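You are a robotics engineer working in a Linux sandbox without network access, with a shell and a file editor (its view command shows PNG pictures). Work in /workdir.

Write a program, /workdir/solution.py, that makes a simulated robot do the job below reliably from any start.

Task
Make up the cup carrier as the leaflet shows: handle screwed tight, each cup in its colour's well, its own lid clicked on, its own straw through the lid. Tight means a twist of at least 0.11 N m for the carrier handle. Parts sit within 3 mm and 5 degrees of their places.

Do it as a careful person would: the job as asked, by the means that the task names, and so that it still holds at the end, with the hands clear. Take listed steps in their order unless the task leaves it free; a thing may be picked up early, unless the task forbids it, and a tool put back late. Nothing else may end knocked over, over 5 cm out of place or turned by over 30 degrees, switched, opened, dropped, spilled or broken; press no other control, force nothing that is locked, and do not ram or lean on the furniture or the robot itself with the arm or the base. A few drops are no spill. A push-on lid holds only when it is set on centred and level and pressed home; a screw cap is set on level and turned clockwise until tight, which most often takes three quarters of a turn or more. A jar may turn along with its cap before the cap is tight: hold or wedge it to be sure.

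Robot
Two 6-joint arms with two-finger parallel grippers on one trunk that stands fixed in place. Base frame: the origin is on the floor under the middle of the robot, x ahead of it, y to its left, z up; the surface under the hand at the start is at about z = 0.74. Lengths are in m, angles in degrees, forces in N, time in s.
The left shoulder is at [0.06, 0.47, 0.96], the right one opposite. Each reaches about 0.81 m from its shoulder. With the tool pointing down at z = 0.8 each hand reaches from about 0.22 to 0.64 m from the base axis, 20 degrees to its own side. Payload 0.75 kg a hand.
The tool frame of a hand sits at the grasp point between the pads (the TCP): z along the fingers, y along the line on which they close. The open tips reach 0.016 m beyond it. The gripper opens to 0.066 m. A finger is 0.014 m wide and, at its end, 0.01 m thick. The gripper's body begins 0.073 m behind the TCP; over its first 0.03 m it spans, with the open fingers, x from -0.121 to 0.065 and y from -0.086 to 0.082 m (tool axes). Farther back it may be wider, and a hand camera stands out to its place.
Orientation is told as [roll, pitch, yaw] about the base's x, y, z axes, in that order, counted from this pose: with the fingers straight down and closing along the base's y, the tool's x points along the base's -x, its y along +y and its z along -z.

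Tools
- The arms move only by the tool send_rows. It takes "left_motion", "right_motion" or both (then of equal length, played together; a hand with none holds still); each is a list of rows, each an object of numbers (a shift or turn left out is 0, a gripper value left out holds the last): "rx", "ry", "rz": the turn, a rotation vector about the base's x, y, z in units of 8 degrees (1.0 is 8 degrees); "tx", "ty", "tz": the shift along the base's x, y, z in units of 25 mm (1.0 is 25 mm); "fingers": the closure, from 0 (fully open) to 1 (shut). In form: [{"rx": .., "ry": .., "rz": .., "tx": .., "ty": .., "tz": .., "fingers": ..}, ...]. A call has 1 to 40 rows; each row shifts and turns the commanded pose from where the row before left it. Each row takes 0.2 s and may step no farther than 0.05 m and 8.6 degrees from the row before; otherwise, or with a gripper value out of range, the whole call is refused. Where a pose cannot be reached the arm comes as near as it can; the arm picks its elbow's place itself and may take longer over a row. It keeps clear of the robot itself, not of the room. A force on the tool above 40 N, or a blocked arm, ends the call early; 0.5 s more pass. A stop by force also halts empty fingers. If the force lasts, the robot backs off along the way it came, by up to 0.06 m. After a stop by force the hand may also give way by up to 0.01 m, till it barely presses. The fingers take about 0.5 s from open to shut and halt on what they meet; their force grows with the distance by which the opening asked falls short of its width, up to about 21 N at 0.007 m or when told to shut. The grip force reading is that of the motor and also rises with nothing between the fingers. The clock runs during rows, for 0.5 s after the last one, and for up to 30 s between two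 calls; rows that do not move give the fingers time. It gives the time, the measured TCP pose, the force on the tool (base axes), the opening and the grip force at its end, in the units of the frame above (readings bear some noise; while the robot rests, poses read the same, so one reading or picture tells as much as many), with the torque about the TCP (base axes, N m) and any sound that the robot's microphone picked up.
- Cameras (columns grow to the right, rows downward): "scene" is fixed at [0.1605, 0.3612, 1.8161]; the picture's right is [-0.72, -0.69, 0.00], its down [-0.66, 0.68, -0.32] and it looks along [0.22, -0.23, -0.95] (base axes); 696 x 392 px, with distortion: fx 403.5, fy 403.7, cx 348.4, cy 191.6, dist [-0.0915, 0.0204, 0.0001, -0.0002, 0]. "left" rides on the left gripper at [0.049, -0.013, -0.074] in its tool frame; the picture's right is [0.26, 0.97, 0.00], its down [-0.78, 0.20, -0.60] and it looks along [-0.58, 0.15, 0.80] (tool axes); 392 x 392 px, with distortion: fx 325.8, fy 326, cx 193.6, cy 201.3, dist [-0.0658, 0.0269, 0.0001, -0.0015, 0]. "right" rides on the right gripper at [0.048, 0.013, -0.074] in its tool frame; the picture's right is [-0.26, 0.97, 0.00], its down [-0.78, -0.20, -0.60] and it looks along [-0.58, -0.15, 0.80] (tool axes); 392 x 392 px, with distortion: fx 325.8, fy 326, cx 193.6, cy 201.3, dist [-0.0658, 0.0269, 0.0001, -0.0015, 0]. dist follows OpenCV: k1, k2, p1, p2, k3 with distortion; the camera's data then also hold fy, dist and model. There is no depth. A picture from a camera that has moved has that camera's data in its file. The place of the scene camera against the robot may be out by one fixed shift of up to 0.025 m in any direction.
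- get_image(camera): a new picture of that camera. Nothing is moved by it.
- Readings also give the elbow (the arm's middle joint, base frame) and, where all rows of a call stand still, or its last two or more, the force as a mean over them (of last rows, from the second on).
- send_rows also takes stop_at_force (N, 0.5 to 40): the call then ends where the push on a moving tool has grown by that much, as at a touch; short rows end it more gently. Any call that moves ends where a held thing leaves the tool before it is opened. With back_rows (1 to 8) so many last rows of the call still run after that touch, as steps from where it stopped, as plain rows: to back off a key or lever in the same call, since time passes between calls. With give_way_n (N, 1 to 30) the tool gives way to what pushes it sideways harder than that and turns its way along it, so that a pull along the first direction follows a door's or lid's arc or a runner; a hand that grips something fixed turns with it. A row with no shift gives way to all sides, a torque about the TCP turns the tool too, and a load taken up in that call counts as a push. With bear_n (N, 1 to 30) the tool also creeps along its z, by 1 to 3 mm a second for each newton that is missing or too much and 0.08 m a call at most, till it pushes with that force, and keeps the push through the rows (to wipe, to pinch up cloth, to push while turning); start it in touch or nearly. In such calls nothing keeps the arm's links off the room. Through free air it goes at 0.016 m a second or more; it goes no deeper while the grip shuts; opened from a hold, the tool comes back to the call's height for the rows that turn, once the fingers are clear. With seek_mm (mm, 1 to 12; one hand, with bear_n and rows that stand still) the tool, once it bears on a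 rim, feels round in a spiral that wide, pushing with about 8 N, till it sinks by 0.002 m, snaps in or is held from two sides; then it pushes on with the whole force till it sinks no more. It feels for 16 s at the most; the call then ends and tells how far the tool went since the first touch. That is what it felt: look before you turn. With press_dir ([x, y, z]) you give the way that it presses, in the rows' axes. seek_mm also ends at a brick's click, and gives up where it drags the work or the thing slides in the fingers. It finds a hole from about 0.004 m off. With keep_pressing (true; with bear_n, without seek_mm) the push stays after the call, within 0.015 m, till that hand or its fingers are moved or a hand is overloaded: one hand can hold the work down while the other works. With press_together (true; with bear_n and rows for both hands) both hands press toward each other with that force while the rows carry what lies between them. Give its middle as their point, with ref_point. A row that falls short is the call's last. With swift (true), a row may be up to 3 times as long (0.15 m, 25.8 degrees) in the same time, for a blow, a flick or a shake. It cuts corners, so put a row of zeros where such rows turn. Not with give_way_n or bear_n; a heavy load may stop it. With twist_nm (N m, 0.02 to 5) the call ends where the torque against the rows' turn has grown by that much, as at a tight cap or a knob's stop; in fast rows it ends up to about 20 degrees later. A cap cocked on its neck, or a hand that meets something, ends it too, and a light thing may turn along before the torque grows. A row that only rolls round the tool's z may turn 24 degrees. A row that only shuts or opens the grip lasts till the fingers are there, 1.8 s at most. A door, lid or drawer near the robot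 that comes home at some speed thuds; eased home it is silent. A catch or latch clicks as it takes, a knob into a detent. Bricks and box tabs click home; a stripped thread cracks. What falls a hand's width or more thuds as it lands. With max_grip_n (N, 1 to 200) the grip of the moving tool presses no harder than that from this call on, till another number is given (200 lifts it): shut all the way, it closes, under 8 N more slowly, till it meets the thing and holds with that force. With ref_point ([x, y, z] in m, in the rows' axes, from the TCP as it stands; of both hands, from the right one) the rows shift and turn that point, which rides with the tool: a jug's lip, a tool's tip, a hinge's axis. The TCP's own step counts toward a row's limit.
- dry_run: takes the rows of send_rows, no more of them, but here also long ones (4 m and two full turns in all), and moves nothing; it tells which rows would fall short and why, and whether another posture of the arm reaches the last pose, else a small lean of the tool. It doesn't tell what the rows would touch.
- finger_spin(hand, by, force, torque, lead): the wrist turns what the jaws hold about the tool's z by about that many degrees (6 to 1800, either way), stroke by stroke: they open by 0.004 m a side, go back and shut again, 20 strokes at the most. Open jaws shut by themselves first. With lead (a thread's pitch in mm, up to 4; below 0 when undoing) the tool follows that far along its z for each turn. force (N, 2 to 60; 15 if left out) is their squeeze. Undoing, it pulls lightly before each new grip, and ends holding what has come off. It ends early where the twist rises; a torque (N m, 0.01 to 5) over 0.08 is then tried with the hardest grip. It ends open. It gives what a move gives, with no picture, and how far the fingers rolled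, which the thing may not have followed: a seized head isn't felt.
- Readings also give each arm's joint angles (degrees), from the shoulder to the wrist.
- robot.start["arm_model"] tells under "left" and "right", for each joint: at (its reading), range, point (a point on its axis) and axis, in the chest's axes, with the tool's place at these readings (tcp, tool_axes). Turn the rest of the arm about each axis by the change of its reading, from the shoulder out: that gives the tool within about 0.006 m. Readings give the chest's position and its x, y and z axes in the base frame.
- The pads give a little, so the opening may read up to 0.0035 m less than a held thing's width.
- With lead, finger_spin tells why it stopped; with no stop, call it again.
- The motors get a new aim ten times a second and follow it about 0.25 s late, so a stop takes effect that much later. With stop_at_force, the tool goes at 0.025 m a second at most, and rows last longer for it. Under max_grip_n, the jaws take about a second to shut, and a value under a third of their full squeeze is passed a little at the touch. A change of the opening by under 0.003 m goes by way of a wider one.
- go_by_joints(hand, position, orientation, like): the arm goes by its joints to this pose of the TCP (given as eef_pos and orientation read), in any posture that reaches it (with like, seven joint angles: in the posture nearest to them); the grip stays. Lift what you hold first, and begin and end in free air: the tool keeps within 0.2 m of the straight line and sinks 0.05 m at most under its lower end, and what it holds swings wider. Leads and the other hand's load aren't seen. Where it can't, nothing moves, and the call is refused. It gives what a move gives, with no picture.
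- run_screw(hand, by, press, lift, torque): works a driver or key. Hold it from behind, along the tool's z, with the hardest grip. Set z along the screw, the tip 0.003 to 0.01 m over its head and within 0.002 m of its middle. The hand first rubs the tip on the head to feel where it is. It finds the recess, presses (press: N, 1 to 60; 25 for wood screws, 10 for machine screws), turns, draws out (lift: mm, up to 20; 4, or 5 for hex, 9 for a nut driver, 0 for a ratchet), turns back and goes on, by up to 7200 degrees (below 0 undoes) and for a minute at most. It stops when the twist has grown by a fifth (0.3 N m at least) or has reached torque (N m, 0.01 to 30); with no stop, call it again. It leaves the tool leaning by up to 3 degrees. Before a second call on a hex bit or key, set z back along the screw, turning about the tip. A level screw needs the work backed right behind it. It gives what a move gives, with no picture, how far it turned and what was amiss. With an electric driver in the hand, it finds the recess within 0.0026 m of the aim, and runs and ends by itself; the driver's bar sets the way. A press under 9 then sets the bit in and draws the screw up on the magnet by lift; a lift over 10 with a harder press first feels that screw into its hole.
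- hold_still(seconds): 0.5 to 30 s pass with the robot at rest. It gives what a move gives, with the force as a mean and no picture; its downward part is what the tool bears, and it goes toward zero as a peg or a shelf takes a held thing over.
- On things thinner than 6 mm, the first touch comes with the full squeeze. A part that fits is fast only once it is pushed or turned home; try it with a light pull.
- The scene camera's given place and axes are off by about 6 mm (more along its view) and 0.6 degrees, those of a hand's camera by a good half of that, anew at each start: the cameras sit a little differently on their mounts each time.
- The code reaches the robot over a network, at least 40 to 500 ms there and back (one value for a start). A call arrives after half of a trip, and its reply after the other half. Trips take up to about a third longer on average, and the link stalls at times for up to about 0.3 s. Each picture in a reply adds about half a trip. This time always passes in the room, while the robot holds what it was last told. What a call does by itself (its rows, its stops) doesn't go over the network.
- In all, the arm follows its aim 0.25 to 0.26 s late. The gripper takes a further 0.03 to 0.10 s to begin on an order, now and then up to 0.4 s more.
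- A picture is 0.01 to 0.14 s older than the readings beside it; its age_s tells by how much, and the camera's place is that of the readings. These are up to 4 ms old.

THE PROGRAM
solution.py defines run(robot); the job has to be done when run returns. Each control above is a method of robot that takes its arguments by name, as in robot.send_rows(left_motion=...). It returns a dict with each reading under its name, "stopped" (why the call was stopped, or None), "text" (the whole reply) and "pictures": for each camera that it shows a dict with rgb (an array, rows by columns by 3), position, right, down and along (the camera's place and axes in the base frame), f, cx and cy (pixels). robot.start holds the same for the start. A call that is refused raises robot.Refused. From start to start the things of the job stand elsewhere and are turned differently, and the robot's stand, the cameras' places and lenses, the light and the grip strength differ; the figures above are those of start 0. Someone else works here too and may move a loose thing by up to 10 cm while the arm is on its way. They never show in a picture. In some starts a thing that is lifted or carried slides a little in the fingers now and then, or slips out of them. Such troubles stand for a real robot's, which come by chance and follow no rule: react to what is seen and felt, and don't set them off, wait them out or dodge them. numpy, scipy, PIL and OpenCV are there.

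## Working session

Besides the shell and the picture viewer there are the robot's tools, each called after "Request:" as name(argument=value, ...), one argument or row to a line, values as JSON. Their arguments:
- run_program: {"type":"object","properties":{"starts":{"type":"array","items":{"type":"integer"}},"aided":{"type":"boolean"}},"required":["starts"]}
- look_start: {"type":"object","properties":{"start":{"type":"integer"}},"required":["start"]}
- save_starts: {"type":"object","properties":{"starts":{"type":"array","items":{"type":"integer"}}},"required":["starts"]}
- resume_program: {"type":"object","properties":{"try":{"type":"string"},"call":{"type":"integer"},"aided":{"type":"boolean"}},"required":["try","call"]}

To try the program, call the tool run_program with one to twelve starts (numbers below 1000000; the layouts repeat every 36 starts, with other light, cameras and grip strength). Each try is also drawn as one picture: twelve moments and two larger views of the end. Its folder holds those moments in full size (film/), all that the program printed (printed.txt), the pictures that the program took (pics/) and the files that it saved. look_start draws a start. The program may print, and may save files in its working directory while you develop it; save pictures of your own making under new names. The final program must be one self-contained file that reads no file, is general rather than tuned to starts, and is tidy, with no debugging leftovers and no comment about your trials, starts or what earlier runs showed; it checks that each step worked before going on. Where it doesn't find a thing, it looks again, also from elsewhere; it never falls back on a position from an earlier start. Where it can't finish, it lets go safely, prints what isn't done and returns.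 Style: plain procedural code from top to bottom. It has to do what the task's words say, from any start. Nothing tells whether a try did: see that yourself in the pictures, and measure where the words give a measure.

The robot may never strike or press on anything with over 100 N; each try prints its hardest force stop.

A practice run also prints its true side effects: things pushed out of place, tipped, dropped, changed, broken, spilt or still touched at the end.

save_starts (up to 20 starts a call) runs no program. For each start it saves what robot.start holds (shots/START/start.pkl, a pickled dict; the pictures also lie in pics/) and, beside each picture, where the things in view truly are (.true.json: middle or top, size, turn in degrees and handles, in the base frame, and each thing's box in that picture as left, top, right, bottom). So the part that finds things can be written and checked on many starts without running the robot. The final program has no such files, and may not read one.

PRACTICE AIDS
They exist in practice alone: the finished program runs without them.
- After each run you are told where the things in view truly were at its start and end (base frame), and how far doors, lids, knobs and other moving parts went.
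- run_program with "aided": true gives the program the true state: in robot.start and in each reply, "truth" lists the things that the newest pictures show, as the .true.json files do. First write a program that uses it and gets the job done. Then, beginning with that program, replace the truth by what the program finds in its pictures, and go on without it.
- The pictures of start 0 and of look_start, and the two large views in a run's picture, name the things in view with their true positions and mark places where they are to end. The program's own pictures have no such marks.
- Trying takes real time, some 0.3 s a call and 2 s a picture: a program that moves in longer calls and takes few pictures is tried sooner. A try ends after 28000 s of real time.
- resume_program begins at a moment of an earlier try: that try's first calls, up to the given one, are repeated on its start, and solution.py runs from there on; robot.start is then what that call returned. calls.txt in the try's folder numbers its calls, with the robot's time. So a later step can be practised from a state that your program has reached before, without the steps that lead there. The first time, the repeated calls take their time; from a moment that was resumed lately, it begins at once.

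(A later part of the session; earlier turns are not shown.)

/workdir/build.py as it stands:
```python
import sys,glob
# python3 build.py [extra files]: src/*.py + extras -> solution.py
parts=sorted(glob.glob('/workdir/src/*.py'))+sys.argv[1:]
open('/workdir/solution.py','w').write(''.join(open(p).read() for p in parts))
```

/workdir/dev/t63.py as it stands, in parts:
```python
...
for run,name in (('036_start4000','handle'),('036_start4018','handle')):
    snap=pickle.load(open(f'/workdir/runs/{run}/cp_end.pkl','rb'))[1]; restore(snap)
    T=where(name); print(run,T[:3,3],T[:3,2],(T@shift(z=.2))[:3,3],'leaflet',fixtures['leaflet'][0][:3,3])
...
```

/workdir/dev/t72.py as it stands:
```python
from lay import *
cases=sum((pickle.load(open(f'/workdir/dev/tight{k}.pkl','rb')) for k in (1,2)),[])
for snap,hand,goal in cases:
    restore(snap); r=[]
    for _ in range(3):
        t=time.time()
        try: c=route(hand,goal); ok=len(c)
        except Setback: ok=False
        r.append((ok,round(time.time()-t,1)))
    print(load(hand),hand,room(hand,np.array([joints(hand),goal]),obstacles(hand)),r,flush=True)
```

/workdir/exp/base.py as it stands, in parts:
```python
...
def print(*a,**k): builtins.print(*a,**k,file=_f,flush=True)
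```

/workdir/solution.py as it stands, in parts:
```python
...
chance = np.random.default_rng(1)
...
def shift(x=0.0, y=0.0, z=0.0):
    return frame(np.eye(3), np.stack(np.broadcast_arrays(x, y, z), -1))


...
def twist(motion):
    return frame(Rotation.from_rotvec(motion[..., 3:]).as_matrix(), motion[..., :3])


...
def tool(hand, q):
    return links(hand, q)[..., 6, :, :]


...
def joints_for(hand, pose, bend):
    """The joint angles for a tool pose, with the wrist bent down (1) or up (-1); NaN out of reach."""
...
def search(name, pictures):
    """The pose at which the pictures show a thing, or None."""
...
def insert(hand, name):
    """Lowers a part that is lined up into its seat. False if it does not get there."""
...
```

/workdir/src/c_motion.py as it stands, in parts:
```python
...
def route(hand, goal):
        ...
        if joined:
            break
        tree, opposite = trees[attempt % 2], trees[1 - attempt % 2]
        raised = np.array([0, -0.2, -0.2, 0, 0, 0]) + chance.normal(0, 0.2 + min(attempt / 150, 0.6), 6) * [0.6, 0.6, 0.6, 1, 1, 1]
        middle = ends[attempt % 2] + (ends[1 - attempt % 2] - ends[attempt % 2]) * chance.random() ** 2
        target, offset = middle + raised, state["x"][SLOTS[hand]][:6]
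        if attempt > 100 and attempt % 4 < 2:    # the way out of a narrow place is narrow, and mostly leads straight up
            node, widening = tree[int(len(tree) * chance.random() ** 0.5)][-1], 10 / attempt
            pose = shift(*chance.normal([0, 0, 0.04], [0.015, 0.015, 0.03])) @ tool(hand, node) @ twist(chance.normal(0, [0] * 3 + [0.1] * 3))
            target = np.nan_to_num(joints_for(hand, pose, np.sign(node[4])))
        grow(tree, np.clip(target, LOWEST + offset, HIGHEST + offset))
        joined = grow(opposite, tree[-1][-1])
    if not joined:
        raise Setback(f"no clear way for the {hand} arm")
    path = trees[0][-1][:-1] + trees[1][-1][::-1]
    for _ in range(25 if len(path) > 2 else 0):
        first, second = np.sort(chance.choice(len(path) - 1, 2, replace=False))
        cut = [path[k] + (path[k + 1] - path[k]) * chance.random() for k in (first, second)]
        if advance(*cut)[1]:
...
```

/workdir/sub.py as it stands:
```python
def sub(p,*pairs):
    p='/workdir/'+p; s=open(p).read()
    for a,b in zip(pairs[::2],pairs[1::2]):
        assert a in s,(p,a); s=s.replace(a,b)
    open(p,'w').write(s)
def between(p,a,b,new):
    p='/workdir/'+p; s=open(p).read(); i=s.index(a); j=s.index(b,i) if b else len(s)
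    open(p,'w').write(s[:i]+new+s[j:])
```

Request:
run_program(
  starts=[4031,4006,4009,4012,4024,4001,4004,4007,4010,4013],
  aided=true,
)

```text
start 4031: the program ran to its end; ended at 382 s after 113 calls; force stops 0; side effects: none; picture: runs/039_start4031/film.png
truly, at the start (base frame, m): cup carrier middle [0.476, 0.026, 0.763], turned -107.0 degrees; juice cup middle [0.412, 0.386, 0.807], turned 58.0 degrees; cup straw middle [0.485, -0.23, 0.835], turned -90.0 degrees; juice cup middle [0.58, 0.411, 0.807], turned 74.0 degrees; cup straw middle [0.575, -0.165, 0.835], turned -90.0 degrees; juice cup middle [0.56, 0.33, 0.807], turned -161.0 degrees; cup straw middle [0.485, -0.16, 0.835], turned -90.0 degrees; carrier handle middle [0.606, -0.307, 0.848], turned -177.0 degrees; cup lid middle [0.583, 0.207, 0.759], turned 90.0 degrees; cup lid middle [0.448, -0.38, 0.755], turned 17.0 degrees; cup lid middle [0.342, -0.378, 0.755], turned 102.0 degrees; lid board middle [0.475, -0.235, 0.764], turned -90.0 degrees; cup board middle [0.477, 0.292, 0.744], turned -88.0 degrees; carrier leaflet middle [0.76, 0.03, 0.873], turned -90.0 degrees
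truly, at the end (base frame, m): cup carrier middle [0.475, 0.026, 0.763], turned -106.0 degrees; juice cup middle [0.412, 0.386, 0.807], turned 58.0 degrees; cup straw middle [0.485, -0.23, 0.835], turned -90.0 degrees; juice cup middle [0.58, 0.411, 0.807], turned 74.0 degrees; cup straw middle [0.575, -0.165, 0.835], turned -90.0 degrees; juice cup middle [0.56, 0.33, 0.807], turned -161.0 degrees; cup straw middle [0.485, -0.16, 0.835], turned -90.0 degrees; carrier handle middle [0.475, 0.026, 0.858], turned 98.0 degrees; cup lid middle [0.583, 0.207, 0.759], turned 90.0 degrees; cup lid middle [0.448, -0.38, 0.755], turned 17.0 degrees; cup lid middle [0.342, -0.378, 0.755], turned 102.0 degrees; scrap tray middle [0.535, 0.61, 0.755], turned -90.0 degrees
Setback: toppled
Setback: far enough
Not done: handle, red cup, green cup, blue cup, red lid, green lid, blue lid, red straw, green straw, blue straw

start 4006: the program ran to its end; ended at 447 s after 140 calls; force stops 0; side effects: none; picture: runs/039_start4006/film.png
truly, at the start (base frame, m): cup carrier middle [0.529, 0.082, 0.763], turned -101.0 degrees; juice cup middle [0.582, 0.35, 0.807], turned -33.0 degrees; cup straw middle [0.535, -0.18, 0.835], turned -88.0 degrees; juice cup middle [0.472, 0.282, 0.807], turned -161.0 degrees; cup straw middle [0.622, -0.112, 0.835], turned -88.0 degrees; juice cup middle [0.572, 0.529, 0.777], turned -54.0 degrees; cup straw middle [0.532, -0.11, 0.835], turned -88.0 degrees; carrier handle middle [0.499, -0.273, 0.848], turned 131.0 degrees; cup lid middle [0.402, 0.388, 0.759], turned 115.0 degrees; cup lid middle [0.36, -0.171, 0.758], turned -6.0 degrees; cup lid middle [0.402, -0.293, 0.759], turned -103.0 degrees; cup board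 middle [0.506, 0.342, 0.744], turned -88.0 degrees; lid board middle [0.525, -0.185, 0.764], turned -88.0 degrees
truly, at the end (base frame, m): cup carrier middle [0.529, 0.082, 0.763], turned -101.0 degrees; juice cup middle [0.582, 0.35, 0.807], turned -33.0 degrees; cup straw middle [0.535, -0.18, 0.835], turned -96.0 degrees; juice cup middle [0.472, 0.282, 0.807], turned -161.0 degrees; cup straw middle [0.622, -0.112, 0.835], turned -88.0 degrees; juice cup middle [0.572, 0.529, 0.777], turned -54.0 degrees; cup straw middle [0.532, -0.11, 0.835], turned -88.0 degrees; carrier handle middle [0.529, 0.082, 0.858], turned 10.0 degrees; cup lid middle [0.402, 0.388, 0.759], turned 115.0 degrees; cup lid middle [0.36, -0.171, 0.758], turned -5.0 degrees; cup lid middle [0.402, -0.292, 0.759], turned -103.0 degrees; cup board middle [0.506, 0.342, 0.744], turned -88.0 degrees
Setback: toppled
Setback: the handle is not where it was
Setback: far enough
Not done: handle, red cup, green cup, blue cup, red lid, green lid, blue lid, red straw, green straw, blue straw

start 4009: the program ran to its end; ended at 419 s after 129 calls; force stops 0; side effects: none; picture: runs/039_start4009/film.png
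truly, at the start (base frame, m): cup carrier middle [0.435, 0.086, 0.763], turned -94.0 degrees; juice cup middle [0.522, 0.276, 0.807], turned 1.0 degrees; cup straw middle [0.491, -0.177, 0.835], turned -91.0 degrees; juice cup middle [0.431, 0.523, 0.763], turned -154.0 degrees; cup straw middle [0.582, -0.113, 0.835], turned -91.0 degrees; juice cup middle [0.768, 0.337, 0.799], turned 128.0 degrees; cup straw middle [0.492, -0.107, 0.835], turned -91.0 degrees; carrier handle middle [0.577, -0.291, 0.848], turned -171.0 degrees; cup lid middle [0.338, 0.332, 0.759], turned -13.0 degrees; cup lid middle [0.548, -0.209, 0.759], turned 120.0 degrees; cup lid middle [0.414, -0.226, 0.759], turned 69.0 degrees; lid board middle [0.481, -0.182, 0.764], turned -91.0 degrees; cup board middle [0.482, 0.344, 0.744], turned -88.0 degrees
truly, at the end (base frame, m): cup carrier middle [0.434, 0.086, 0.763], turned -94.0 degrees; juice cup middle [0.522, 0.276, 0.807], turned 1.0 degrees; cup straw middle [0.491, -0.177, 0.835], turned -91.0 degrees; juice cup middle [0.431, 0.523, 0.763], turned -154.0 degrees; cup straw middle [0.582, -0.113, 0.835], turned -91.0 degrees; juice cup middle [0.768, 0.337, 0.799], turned 128.0 degrees; cup straw middle [0.492, -0.107, 0.835], turned -91.0 degrees; carrier handle middle [0.434, 0.086, 0.858], turned -117.0 degrees; cup lid middle [0.338, 0.332, 0.759], turned -13.0 degrees; cup lid middle [0.548, -0.209, 0.759], turned 120.0 degrees; cup lid middle [0.414, -0.226, 0.759], turned 69.0 degrees; cup board middle [0.482, 0.344, 0.744], turned -88.0 degrees
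Setback: toppled
Setback: far enough
Not done: handle, red cup, green cup, blue cup, red lid, green lid, blue lid, red straw, green straw, blue straw

start 4012: the program ran to its end; ended at 382 s after 118 calls; force stops 0; side effects: none; picture: runs/039_start4012/film.png
truly, at the start (base frame, m): cup carrier middle [0.447, -0.019, 0.763], turned -87.0 degrees; juice cup middle [0.485, 0.215, 0.807], turned 12.0 degrees; cup straw middle [0.486, -0.278, 0.835], turned -96.0 degrees; juice cup middle [0.704, 0.316, 0.799], turned 87.0 degrees; cup straw middle [0.583, -0.223, 0.835], turned -96.0 degrees; juice cup middle [0.619, 0.371, 0.799], turned -112.0 degrees; cup straw middle [0.494, -0.209, 0.835], turned -96.0 degrees; carrier handle middle [0.531, -0.253, 0.848], turned -80.0 degrees; cup lid middle [0.36, 0.329, 0.759], turned 54.0 degrees; cup lid middle [0.522, -0.4, 0.759], turned -43.0 degrees; cup lid middle [0.596, -0.3, 0.759], turned 83.0 degrees; lid board middle [0.476, -0.282, 0.764], turned -96.0 degrees; cup board middle [0.473, 0.248, 0.744], turned -97.0 degrees
truly, at the end (base frame, m): cup carrier middle [0.446, -0.019, 0.763], turned -87.0 degrees; juice cup middle [0.485, 0.215, 0.807], turned 12.0 degrees; cup straw middle [0.486, -0.278, 0.835], turned -96.0 degrees; juice cup middle [0.704, 0.316, 0.799], turned 87.0 degrees; cup straw middle [0.583, -0.223, 0.835], turned -96.0 degrees; juice cup middle [0.619, 0.371, 0.799], turned -112.0 degrees; cup straw middle [0.494, -0.209, 0.835], turned -96.0 degrees; carrier handle middle [0.446, -0.019, 0.858], turned 37.0 degrees; cup lid middle [0.36, 0.329, 0.759], turned 54.0 degrees; cup lid middle [0.548, -0.396, 0.759], turned -35.0 degrees; cup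 lid middle [0.596, -0.3, 0.759], turned 83.0 degrees; lid board middle [0.476, -0.282, 0.764], turned -96.0 degrees; scrap tray middle [0.535, 0.56, 0.755], turned -90.0 degrees
Setback: toppled
Setback: far enough
Not done: handle, red cup, green cup, blue cup, red lid, green lid, blue lid, red straw, green straw, blue straw

start 4024: the program ran to its end; ended at 431 s after 131 calls; force stops 0; side effects: none; picture: runs/039_start4024/film.png
truly, at the start (base frame, m): cup carrier middle [0.469, 0.054, 0.763], turned -90.0 degrees; juice cup middle [0.615, 0.462, 0.807], turned -80.0 degrees; cup straw middle [0.485, -0.18, 0.835], turned -90.0 degrees; juice cup middle [0.47, 0.49, 0.807], turned -108.0 degrees; cup straw middle [0.575, -0.115, 0.835], turned -90.0 degrees; juice cup middle [0.479, 0.35, 0.807], turned 3.0 degrees; cup straw middle [0.485, -0.11, 0.835], turned -90.0 degrees; carrier handle middle [0.552, -0.215, 0.848], turned -169.0 degrees; cup lid middle [0.331, 0.339, 0.759], turned 47.0 degrees; cup lid middle [0.65, -0.255, 0.756], turned 173.0 degrees; cup lid middle [0.451, -0.251, 0.759], turned -98.0 degrees; lid board middle [0.475, -0.185, 0.764], turned -90.0 degrees
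truly, at the end (base frame, m): cup carrier middle [0.468, 0.054, 0.763], turned -90.0 degrees; juice cup middle [0.615, 0.462, 0.807], turned -80.0 degrees; cup straw middle [0.485, -0.18, 0.835], turned -90.0 degrees; juice cup middle [0.47, 0.49, 0.807], turned -108.0 degrees; cup straw middle [0.575, -0.115, 0.835], turned -90.0 degrees; juice cup middle [0.479, 0.35, 0.807], turned 3.0 degrees; cup straw middle [0.485, -0.11, 0.835], turned -57.0 degrees; carrier handle middle [0.468, 0.054, 0.858], turned 125.0 degrees; cup lid middle [0.331, 0.339, 0.759], turned 47.0 degrees; cup lid middle [0.65, -0.255, 0.756], turned 173.0 degrees; cup lid middle [0.451, -0.251, 0.759], turned -98.0 degrees; cup board middle [0.477, 0.373, 0.744], turned -87.0 degrees
Setback: toppled
Setback: far enough
Not done: handle, red cup, green cup, blue cup, red lid, green lid, blue lid, red straw, green straw, blue straw

start 4001: the program ran to its end; ended at 368 s after 123 calls; force stops 0; side effects: none; picture: runs/039_start4001/film.png
truly, at the start (base frame, m): cup carrier middle [0.486, 0.134, 0.763], turned 116.0 degrees; juice cup middle [0.605, 0.588, 0.778], turned 1.0 degrees; cup straw middle [0.485, -0.13, 0.835], turned -90.0 degrees; juice cup middle [0.43, 0.419, 0.807], turned 90.0 degrees; cup straw middle [0.575, -0.065, 0.835], turned -90.0 degrees; juice cup middle [0.428, 0.337, 0.807], turned -71.0 degrees; cup straw middle [0.485, -0.06, 0.835], turned -90.0 degrees; carrier handle middle [0.541, -0.093, 0.848], turned -93.0 degrees; cup lid middle [0.539, 0.41, 0.759], turned -174.0 degrees; cup lid middle [0.328, -0.28, 0.755], turned 125.0 degrees; cup lid middle [0.425, -0.11, 0.759], turned 34.0 degrees; cup board middle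 [0.45, 0.403, 0.744], turned -89.0 degrees; lid board middle [0.475, -0.135, 0.764], turned -90.0 degrees
truly, at the end (base frame, m): cup carrier middle [0.485, 0.135, 0.763], turned 117.0 degrees; juice cup middle [0.605, 0.588, 0.778], turned 1.0 degrees; cup straw middle [0.485, -0.13, 0.835], turned -90.0 degrees; juice cup middle [0.43, 0.419, 0.807], turned 90.0 degrees; cup straw middle [0.575, -0.066, 0.835], turned -81.0 degrees; juice cup middle [0.428, 0.337, 0.807], turned -71.0 degrees; cup straw middle [0.485, -0.06, 0.835], turned -90.0 degrees; carrier handle middle [0.485, 0.135, 0.858], turned 40.0 degrees; cup lid middle [0.539, 0.41, 0.759], turned -174.0 degrees; cup lid middle [0.328, -0.28, 0.755], turned 125.0 degrees; cup lid middle [0.425, -0.11, 0.759], turned 35.0 degrees; cup board middle [0.45, 0.403, 0.744], turned -89.0 degrees
Setback: toppled
Setback: far enough
Not done: handle, red cup, green cup, blue cup, red lid, green lid, blue lid, red straw, green straw, blue straw

start 4004: the program ran to its end; ended at 362 s after 122 calls; force stops 0; side effects: none; picture: runs/039_start4004/film.png
truly, at the start (base frame, m): cup carrier middle [0.429, 0.066, 0.763], turned -86.0 degrees; juice cup middle [0.425, 0.264, 0.807], turned 12.0 degrees; cup straw middle [0.485, -0.18, 0.835], turned -90.0 degrees; juice cup middle [0.542, 0.531, 0.777], turned -167.0 degrees; cup straw middle [0.575, -0.115, 0.835], turned -90.0 degrees; juice cup middle [0.578, 0.34, 0.807], turned 166.0 degrees; cup straw middle [0.485, -0.11, 0.835], turned -90.0 degrees; carrier handle middle [0.587, -0.19, 0.848], turned 82.0 degrees; cup lid middle [0.402, 0.386, 0.759], turned 95.0 degrees; cup lid middle [0.407, -0.309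, 0.758], turned 77.0 degrees; cup lid middle [0.317, -0.3, 0.756], turned -14.0 degrees; cup board middle [0.476, 0.343, 0.744], turned -89.0 degrees
truly, at the end (base frame, m): cup carrier middle [0.425, 0.066, 0.763], turned -83.0 degrees; juice cup middle [0.425, 0.264, 0.807], turned 12.0 degrees; cup straw middle [0.485, -0.18, 0.835], turned -90.0 degrees; juice cup middle [0.542, 0.531, 0.777], turned -167.0 degrees; cup straw middle [0.575, -0.115, 0.835], turned -90.0 degrees; juice cup middle [0.578, 0.34, 0.807], turned 166.0 degrees; cup straw middle [0.485, -0.11, 0.835], turned -90.0 degrees; carrier handle middle [0.425, 0.066, 0.858], turned -122.0 degrees; cup lid middle [0.402, 0.386, 0.759], turned 95.0 degrees; cup lid middle [0.407, -0.309, 0.758], turned 77.0 degrees; cup lid middle [0.317, -0.3, 0.756], turned -14.0 degrees; cup board middle [0.476, 0.343, 0.744], turned -89.0 degrees
Setback: toppled
Setback: far enough
Not done: handle, red cup, green cup, blue cup, red lid, green lid, blue lid, red straw, green straw, blue straw

start 4007: the program ran to its end; ended at 709 s after 195 calls; force stops 0; side effects: none; picture: runs/039_start4007/film.png
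truly, at the start (base frame, m): cup carrier middle [0.481, 0.236, 0.763], turned -83.0 degrees; juice cup middle [0.631, 0.537, 0.807], turned -76.0 degrees; cup straw middle [0.489, -0.025, 0.835], turned -91.0 degrees; juice cup middle [0.497, 0.547, 0.807], turned 4.0 degrees; cup straw middle [0.581, 0.039, 0.835], turned -91.0 degrees; juice cup middle [0.525, 0.641, 0.799], turned -39.0 degrees; cup straw middle [0.491, 0.045, 0.835], turned -91.0 degrees; carrier handle middle [0.546, 0.039, 0.848], turned 85.0 degrees; cup lid middle [0.318, 0.49, 0.759], turned 73.0 degrees; cup lid middle [0.353, -0.055, 0.759], turned -91.0 degrees; cup lid middle [0.417, -0.163, 0.756], turned 71.0 degrees; cup board middle [0.473, 0.501, 0.744], turned -92.0 degrees; lid board middle [0.479, -0.03, 0.764], turned -91.0 degrees; carrier leaflet middle [0.766, 0.204, 0.873], turned -91.0 degrees
truly, at the end (base frame, m): cup carrier middle [0.481, 0.236, 0.763], turned -83.0 degrees; juice cup middle [0.631, 0.537, 0.807], turned -76.0 degrees; cup straw middle [0.49, -0.025, 0.835], turned -91.0 degrees; juice cup middle [0.497, 0.547, 0.807], turned 4.0 degrees; cup straw middle [0.581, 0.039, 0.835], turned -91.0 degrees; juice cup middle [0.525, 0.641, 0.799], turned -39.0 degrees; cup straw middle [0.491, 0.045, 0.835], turned -91.0 degrees; carrier handle middle [0.61, 0.11, 0.757], turned -33.0 degrees; cup lid middle [0.353, -0.055, 0.759], turned -91.0 degrees; cup lid middle [0.417, -0.163, 0.756], turned 71.0 degrees; cup board middle [0.473, 0.501, 0.744], turned -92.0 degrees
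Setback: toppled
Setback: the handle is not to be seen
Setback: no hand can take the handle to its place
Setback: no hand can take the handle to its place
Setback: no hand can take the handle to its place
Setback: enough looks
Not done: handle, red cup, green cup, blue cup, red lid, green lid, blue lid, red straw, green straw, blue straw

start 4010: the program ran to its end; ended at 392 s after 129 calls; force stops 0; side effects: none; picture: runs/039_start4010/film.png
truly, at the start (base frame, m): cup carrier middle [0.588, 0.027, 0.763], turned 172.0 degrees; juice cup middle [0.654, 0.484, 0.778], turned -173.0 degrees; cup straw middle [0.54, -0.229, 0.835], turned -86.0 degrees; juice cup middle [0.558, 0.19, 0.807], turned -74.0 degrees; cup straw middle [0.625, -0.158, 0.835], turned -86.0 degrees; juice cup middle [0.644, 0.229, 0.807], turned 96.0 degrees; cup straw middle [0.535, -0.159, 0.835], turned -86.0 degrees; carrier handle middle [0.562, -0.34, 0.848], turned 120.0 degrees; cup lid middle [0.42, 0.264, 0.759], turned 131.0 degrees; cup lid middle [0.388, -0.16, 0.759], turned -154.0 degrees; cup lid middle [0.469, -0.335, 0.759], turned 99.0 degrees; fresh cartridge middle [0.59, 0.818, 0.825], turned -90.0 degrees; filter hood middle [0.59, 0.855, 0.839], turned -90.0 degrees; scrap tray middle [0.585, 0.611, 0.755], turned -90.0 degrees; fresh cartridge middle [0.59, 0.892, 0.825], turned -90.0 degrees; water filter middle [0.585, 0.834, 0.828], turned -90.0 degrees
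truly, at the end (base frame, m): cup carrier middle [0.587, 0.028, 0.763], turned 171.0 degrees; juice cup middle [0.654, 0.484, 0.778], turned -173.0 degrees; cup straw middle [0.54, -0.229, 0.835], turned -86.0 degrees; juice cup middle [0.558, 0.19, 0.807], turned -74.0 degrees; cup straw middle [0.625, -0.158, 0.835], turned -86.0 degrees; juice cup middle [0.644, 0.229, 0.807], turned 96.0 degrees; cup straw middle [0.535, -0.159, 0.835], turned -86.0 degrees; carrier handle middle [0.588, 0.027, 0.858], turned 138.0 degrees; cup lid middle [0.42, 0.264, 0.759], turned 131.0 degrees; cup lid middle [0.388, -0.16, 0.759], turned -154.0 degrees; cup lid middle [0.469, -0.335, 0.759], turned 99.0 degrees
Setback: toppled
Setback: far enough
Not done: handle, red cup, green cup, blue cup, red lid, green lid, blue lid, red straw, green straw, blue straw

start 4013: the program ran to its end; ended at 428 s after 118 calls; force stops 0; side effects: none; picture: runs/039_start4013/film.png
truly, at the start (base frame, m): cup carrier middle [0.504, 0.067, 0.763], turned -98.0 degrees; juice cup middle [0.456, 0.43, 0.807], turned -41.0 degrees; cup straw middle [0.535, -0.18, 0.835], turned -90.0 degrees; juice cup middle [0.554, 0.284, 0.807], turned -88.0 degrees; cup straw middle [0.625, -0.115, 0.835], turned -90.0 degrees; juice cup middle [0.619, 0.524, 0.763], turned -176.0 degrees; cup straw middle [0.535, -0.11, 0.835], turned -90.0 degrees; carrier handle middle [0.728, -0.247, 0.84], turned 74.0 degrees; cup lid middle [0.371, 0.259, 0.759], turned 112.0 degrees; cup lid middle [0.561, -0.321, 0.756], turned 79.0 degrees; cup lid middle [0.427, -0.204, 0.759], turned 40.0 degrees
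truly, at the end (base frame, m): cup carrier middle [0.504, 0.067, 0.763], turned -98.0 degrees; juice cup middle [0.456, 0.43, 0.807], turned -41.0 degrees; cup straw middle [0.535, -0.18, 0.835], turned -90.0 degrees; juice cup middle [0.554, 0.284, 0.807], turned -88.0 degrees; cup straw middle [0.625, -0.115, 0.835], turned -90.0 degrees; juice cup middle [0.619, 0.524, 0.763], turned -176.0 degrees; cup straw middle [0.535, -0.11, 0.835], turned -90.0 degrees; carrier handle middle [0.733, -0.166, 0.753], turned -13.0 degrees; cup lid middle [0.371, 0.259, 0.759], turned 112.0 degrees; cup lid middle [0.561, -0.321, 0.756], turned 79.0 degrees; cup lid middle [0.427, -0.204, 0.759], turned 40.0 degrees; cup board middle [0.525, 0.345, 0.744], turned -90.0 degrees
Setback: toppled
Setback: no hand can take the handle to its place
Setback: no hand can take the handle to its place
Setback: no hand can take the handle to its place
Setback: no hand can take the handle to its place
Setback: enough looks
Not done: handle, red cup, green cup, blue cup, red lid, green lid, blue lid, red straw, green straw, blue straw
```

```bash
cd /workdir; python3 build.py; cd dev; sed -i "s/for run,name in .*/for run,name in [(r,'handle') for r in ('039_start4007','039_start4013','036_start4000','036_start4018','036_start4021','036_start4003','036_start4015')]:/; s/restore(snap)$/restore(snap)\n    if name not in things: print(run,'unknown'); continue/; s/\[:8\]/[:5]/" t63.py; OMP_NUM_THREADS=1 timeout 400 python3 t63.py
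```

```text
039_start4007 [0.754 0.325 0.751] [-0.555 -0.831  0.035] [0.643 0.158 0.757] leaflet [0.669 0.208 0.74 ]
   0.8 left 0.182 -90 [-24.  61.  51.  -9.  41. -76.] [-0.46 -0.89]
   0.8 left 0.182 90 [-25.  61.  52.  -9.  41. 104.] [ 0.46 -0.89]
   0.6 left 0.182 -75 [ -30.   60.   53.   18.   40. -101.] [-0.46 -0.86]
   0.2 left 0.182 75 [-30.  61.  53.  18.  40.  78.] [ 0.46 -0.86]
   -3.7 left 0.182 -60 [ -35.   62.   55.   47.   42. -131.] [-0.54 -0.75]
039_start4013 [ 0.712 -0.256  0.749] [0.246 0.969 0.038] [ 0.762 -0.063  0.756] leaflet [0.716 0.187 0.74 ]
   -7.6 right 0.009 120 [  15.   62.   59.   41.   20. -103.] [-0.55 -0.7 ]
   -8.5 right 0.009 -120 [15. 62. 59. 43. 20. 75.] [ 0.55 -0.7 ]
   -12.0 right 0.009 -105 [ 19.  63.  53.  -7.  27. 125.] [ 0.55 -0.8 ]
   -15.8 right 0.009 105 [ 21.  62.  57. -18.  21. -45.] [-0.62 -0.75]
036_start4000 [ 0.596 -0.068  0.764] [ 0.051  0.998 -0.038] [0.606 0.132 0.756] leaflet [0.61  0.119 0.74 ]
   1.5 right 0.009 -135 [31. 58. 68. 73. 22. 48.] [ 0.52 -0.63]
   -3.2 left 0.14 -75 [-36.  61.  52.  -1.  36.  60.] [ 0.44 -0.86]
   -3.2 left 0.14 -60 [-31.  61.  55. -34.  36.  90.] [ 0.36 -0.79]
   -3.2 left 0.14 -45 [-27.  62.  62. -71.  35. 130.] [ 0.44 -0.61]
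   -3.5 left 0.14 60 [-30.  61.  55. -35.  35. -88.] [-0.36 -0.79]
036_start4018 [ 0.479 -0.2    0.746] [0.601 0.798 0.042] [ 0.599 -0.04   0.755] leaflet [0.615 0.018 0.74 ]
   4.9 right 0.14 105 [ 41.  59.  55. -14.  47.  -6.] [-0.25 -0.92]
   -1.3 right 0.04 105 [ 25.  49.  77.  33.  53. -46.] [ 0.35 -0.89]
   -1.8 right 0.009 -90 [ 27.  49.  74.  17.  63. 145.] [-0.26 -0.96]
   -3.4 right 0.04 -105 [ 26.  47.  81.  30.  47. 135.] [-0.26 -0.92]
   -4.0 right 0.11 105 [ 47.  54.  71. -50.  42.  24.] [-0.57 -0.78]
036_start4021 unknown
036_start4003 unknown
036_start4015 [ 0.72  -0.281  0.753] [ 0.636 -0.771  0.012] [ 0.847 -0.436  0.756] leaflet [ 0.67  -0.037  0.74 ]
   -3.7 right 0.009 105 [15. 61. 56. -1. 24. 71.] [ 0.59 -0.78]
   -6.1 right 0.009 120 [ 20.  62.  58. -49.  25. 120.] [ 0.59 -0.69]
   -6.4 right 0.04 120 [ 17.  62.  62. 104. -13. -31.] [ 0.72 -0.59]
   -6.7 right 0.009 -90 [   9.   62.   57. -129.  -27.   20.] [-0.72 -0.69]
   -13.0 right 0.009 -120 [ 21.  62.  58. -50.  25. -59.] [-0.59 -0.69]
```

```bash
cd /workdir; python3 - <<'E'
import sys; sys.path.insert(0,'/workdir')
from sub import *
sub('src/c_motion.py', '''            pose = shift(*chance.normal([0, 0, 0.04], [0.015, 0.015, 0.03])) @ tool(hand, node) @ twist(chance.normal(0, [0] * 3 + [0.1] * 3))
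            target = np.nan_to_num(joints_for(hand, pose, np.sign(node[4])))
''', '''            lifted = shift(*chance.normal([0, 0, 0.04], [0.015, 0.015, 0.03])) @ tool(hand, node)
            target = np.nan_to_num(joints_for(hand, lifted @ twist(chance.normal(0, np.repeat([0, 0.1], 3))), np.sign(node[4])))
''')
E
python3 build.py; cat > dev/tidy.py <<'E'
import ast,re,collections
s=open('/workdir/solution.py').read(); t=ast.parse(s)
names=collections.Counter(re.findall(r'[A-Za-z_]\w*',s))
defs=[n.name for n in t.body if isinstance(n,ast.FunctionDef)]+[x.id for n in t.body if isinstance(n,ast.Assign) for g in n.targets for x in ast.walk(g) if isinstance(x,ast.Name)]
print('unused',[d for d in defs if names[d]<2 and d!='run'],'dups',[d for d,c in collections.Counter(n.name for n in t.body if isinstance(n,ast.FunctionDef)).items() if c>1])
print('long',[(i+1,len(l)) for i,l in enumerate(s.split('\n')) if len(l)>140],'lines',s.count('\n'))
print([l.strip()[:70] for l in s.split('\n') if re.search(r'print\(|open\(|truth|pickle',l)])
E
python3 dev/tidy.py; cd dev; OMP_NUM_THREADS=1 timeout 500 python3 t72.py | cut -c1-100; cd ..; cp solution.py final_v2.py; rm -f runs/036*/rec*.stream
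```

```text
unused [] dups []
long [] lines 2183
['print(f"While leaving: {setback}")', 'print(f"Setback: {setback}")', 'print("Not done: " + ", ".join(undone) if undone else "The carrier is ']
handle right [0.004 0.038] [(6, 4.2), (5, 4.4), (6, 4.2)]
blue lid right [ 0.011 -0.036] [(4, 1.3), (4, 1.4), (3, 1.8)]
green cup right [ 0.004 -0.056] [(4, 3.2), (3, 2.9), (3, 3.3)]
blue cup right [-0.003 -0.019] [(4, 6.9), (3, 5.8), (4, 6.2)]
blue cup right [0.024 0.011] [(5, 3.3), (6, 4.2), (5, 3.0)]
blue cup left [ 0.02  -0.013] [(4, 2.2), (3, 1.5), (4, 0.7)]
red cup right [0.008 0.038] [(4, 3.8), (4, 4.4), (4, 4.7)]
```

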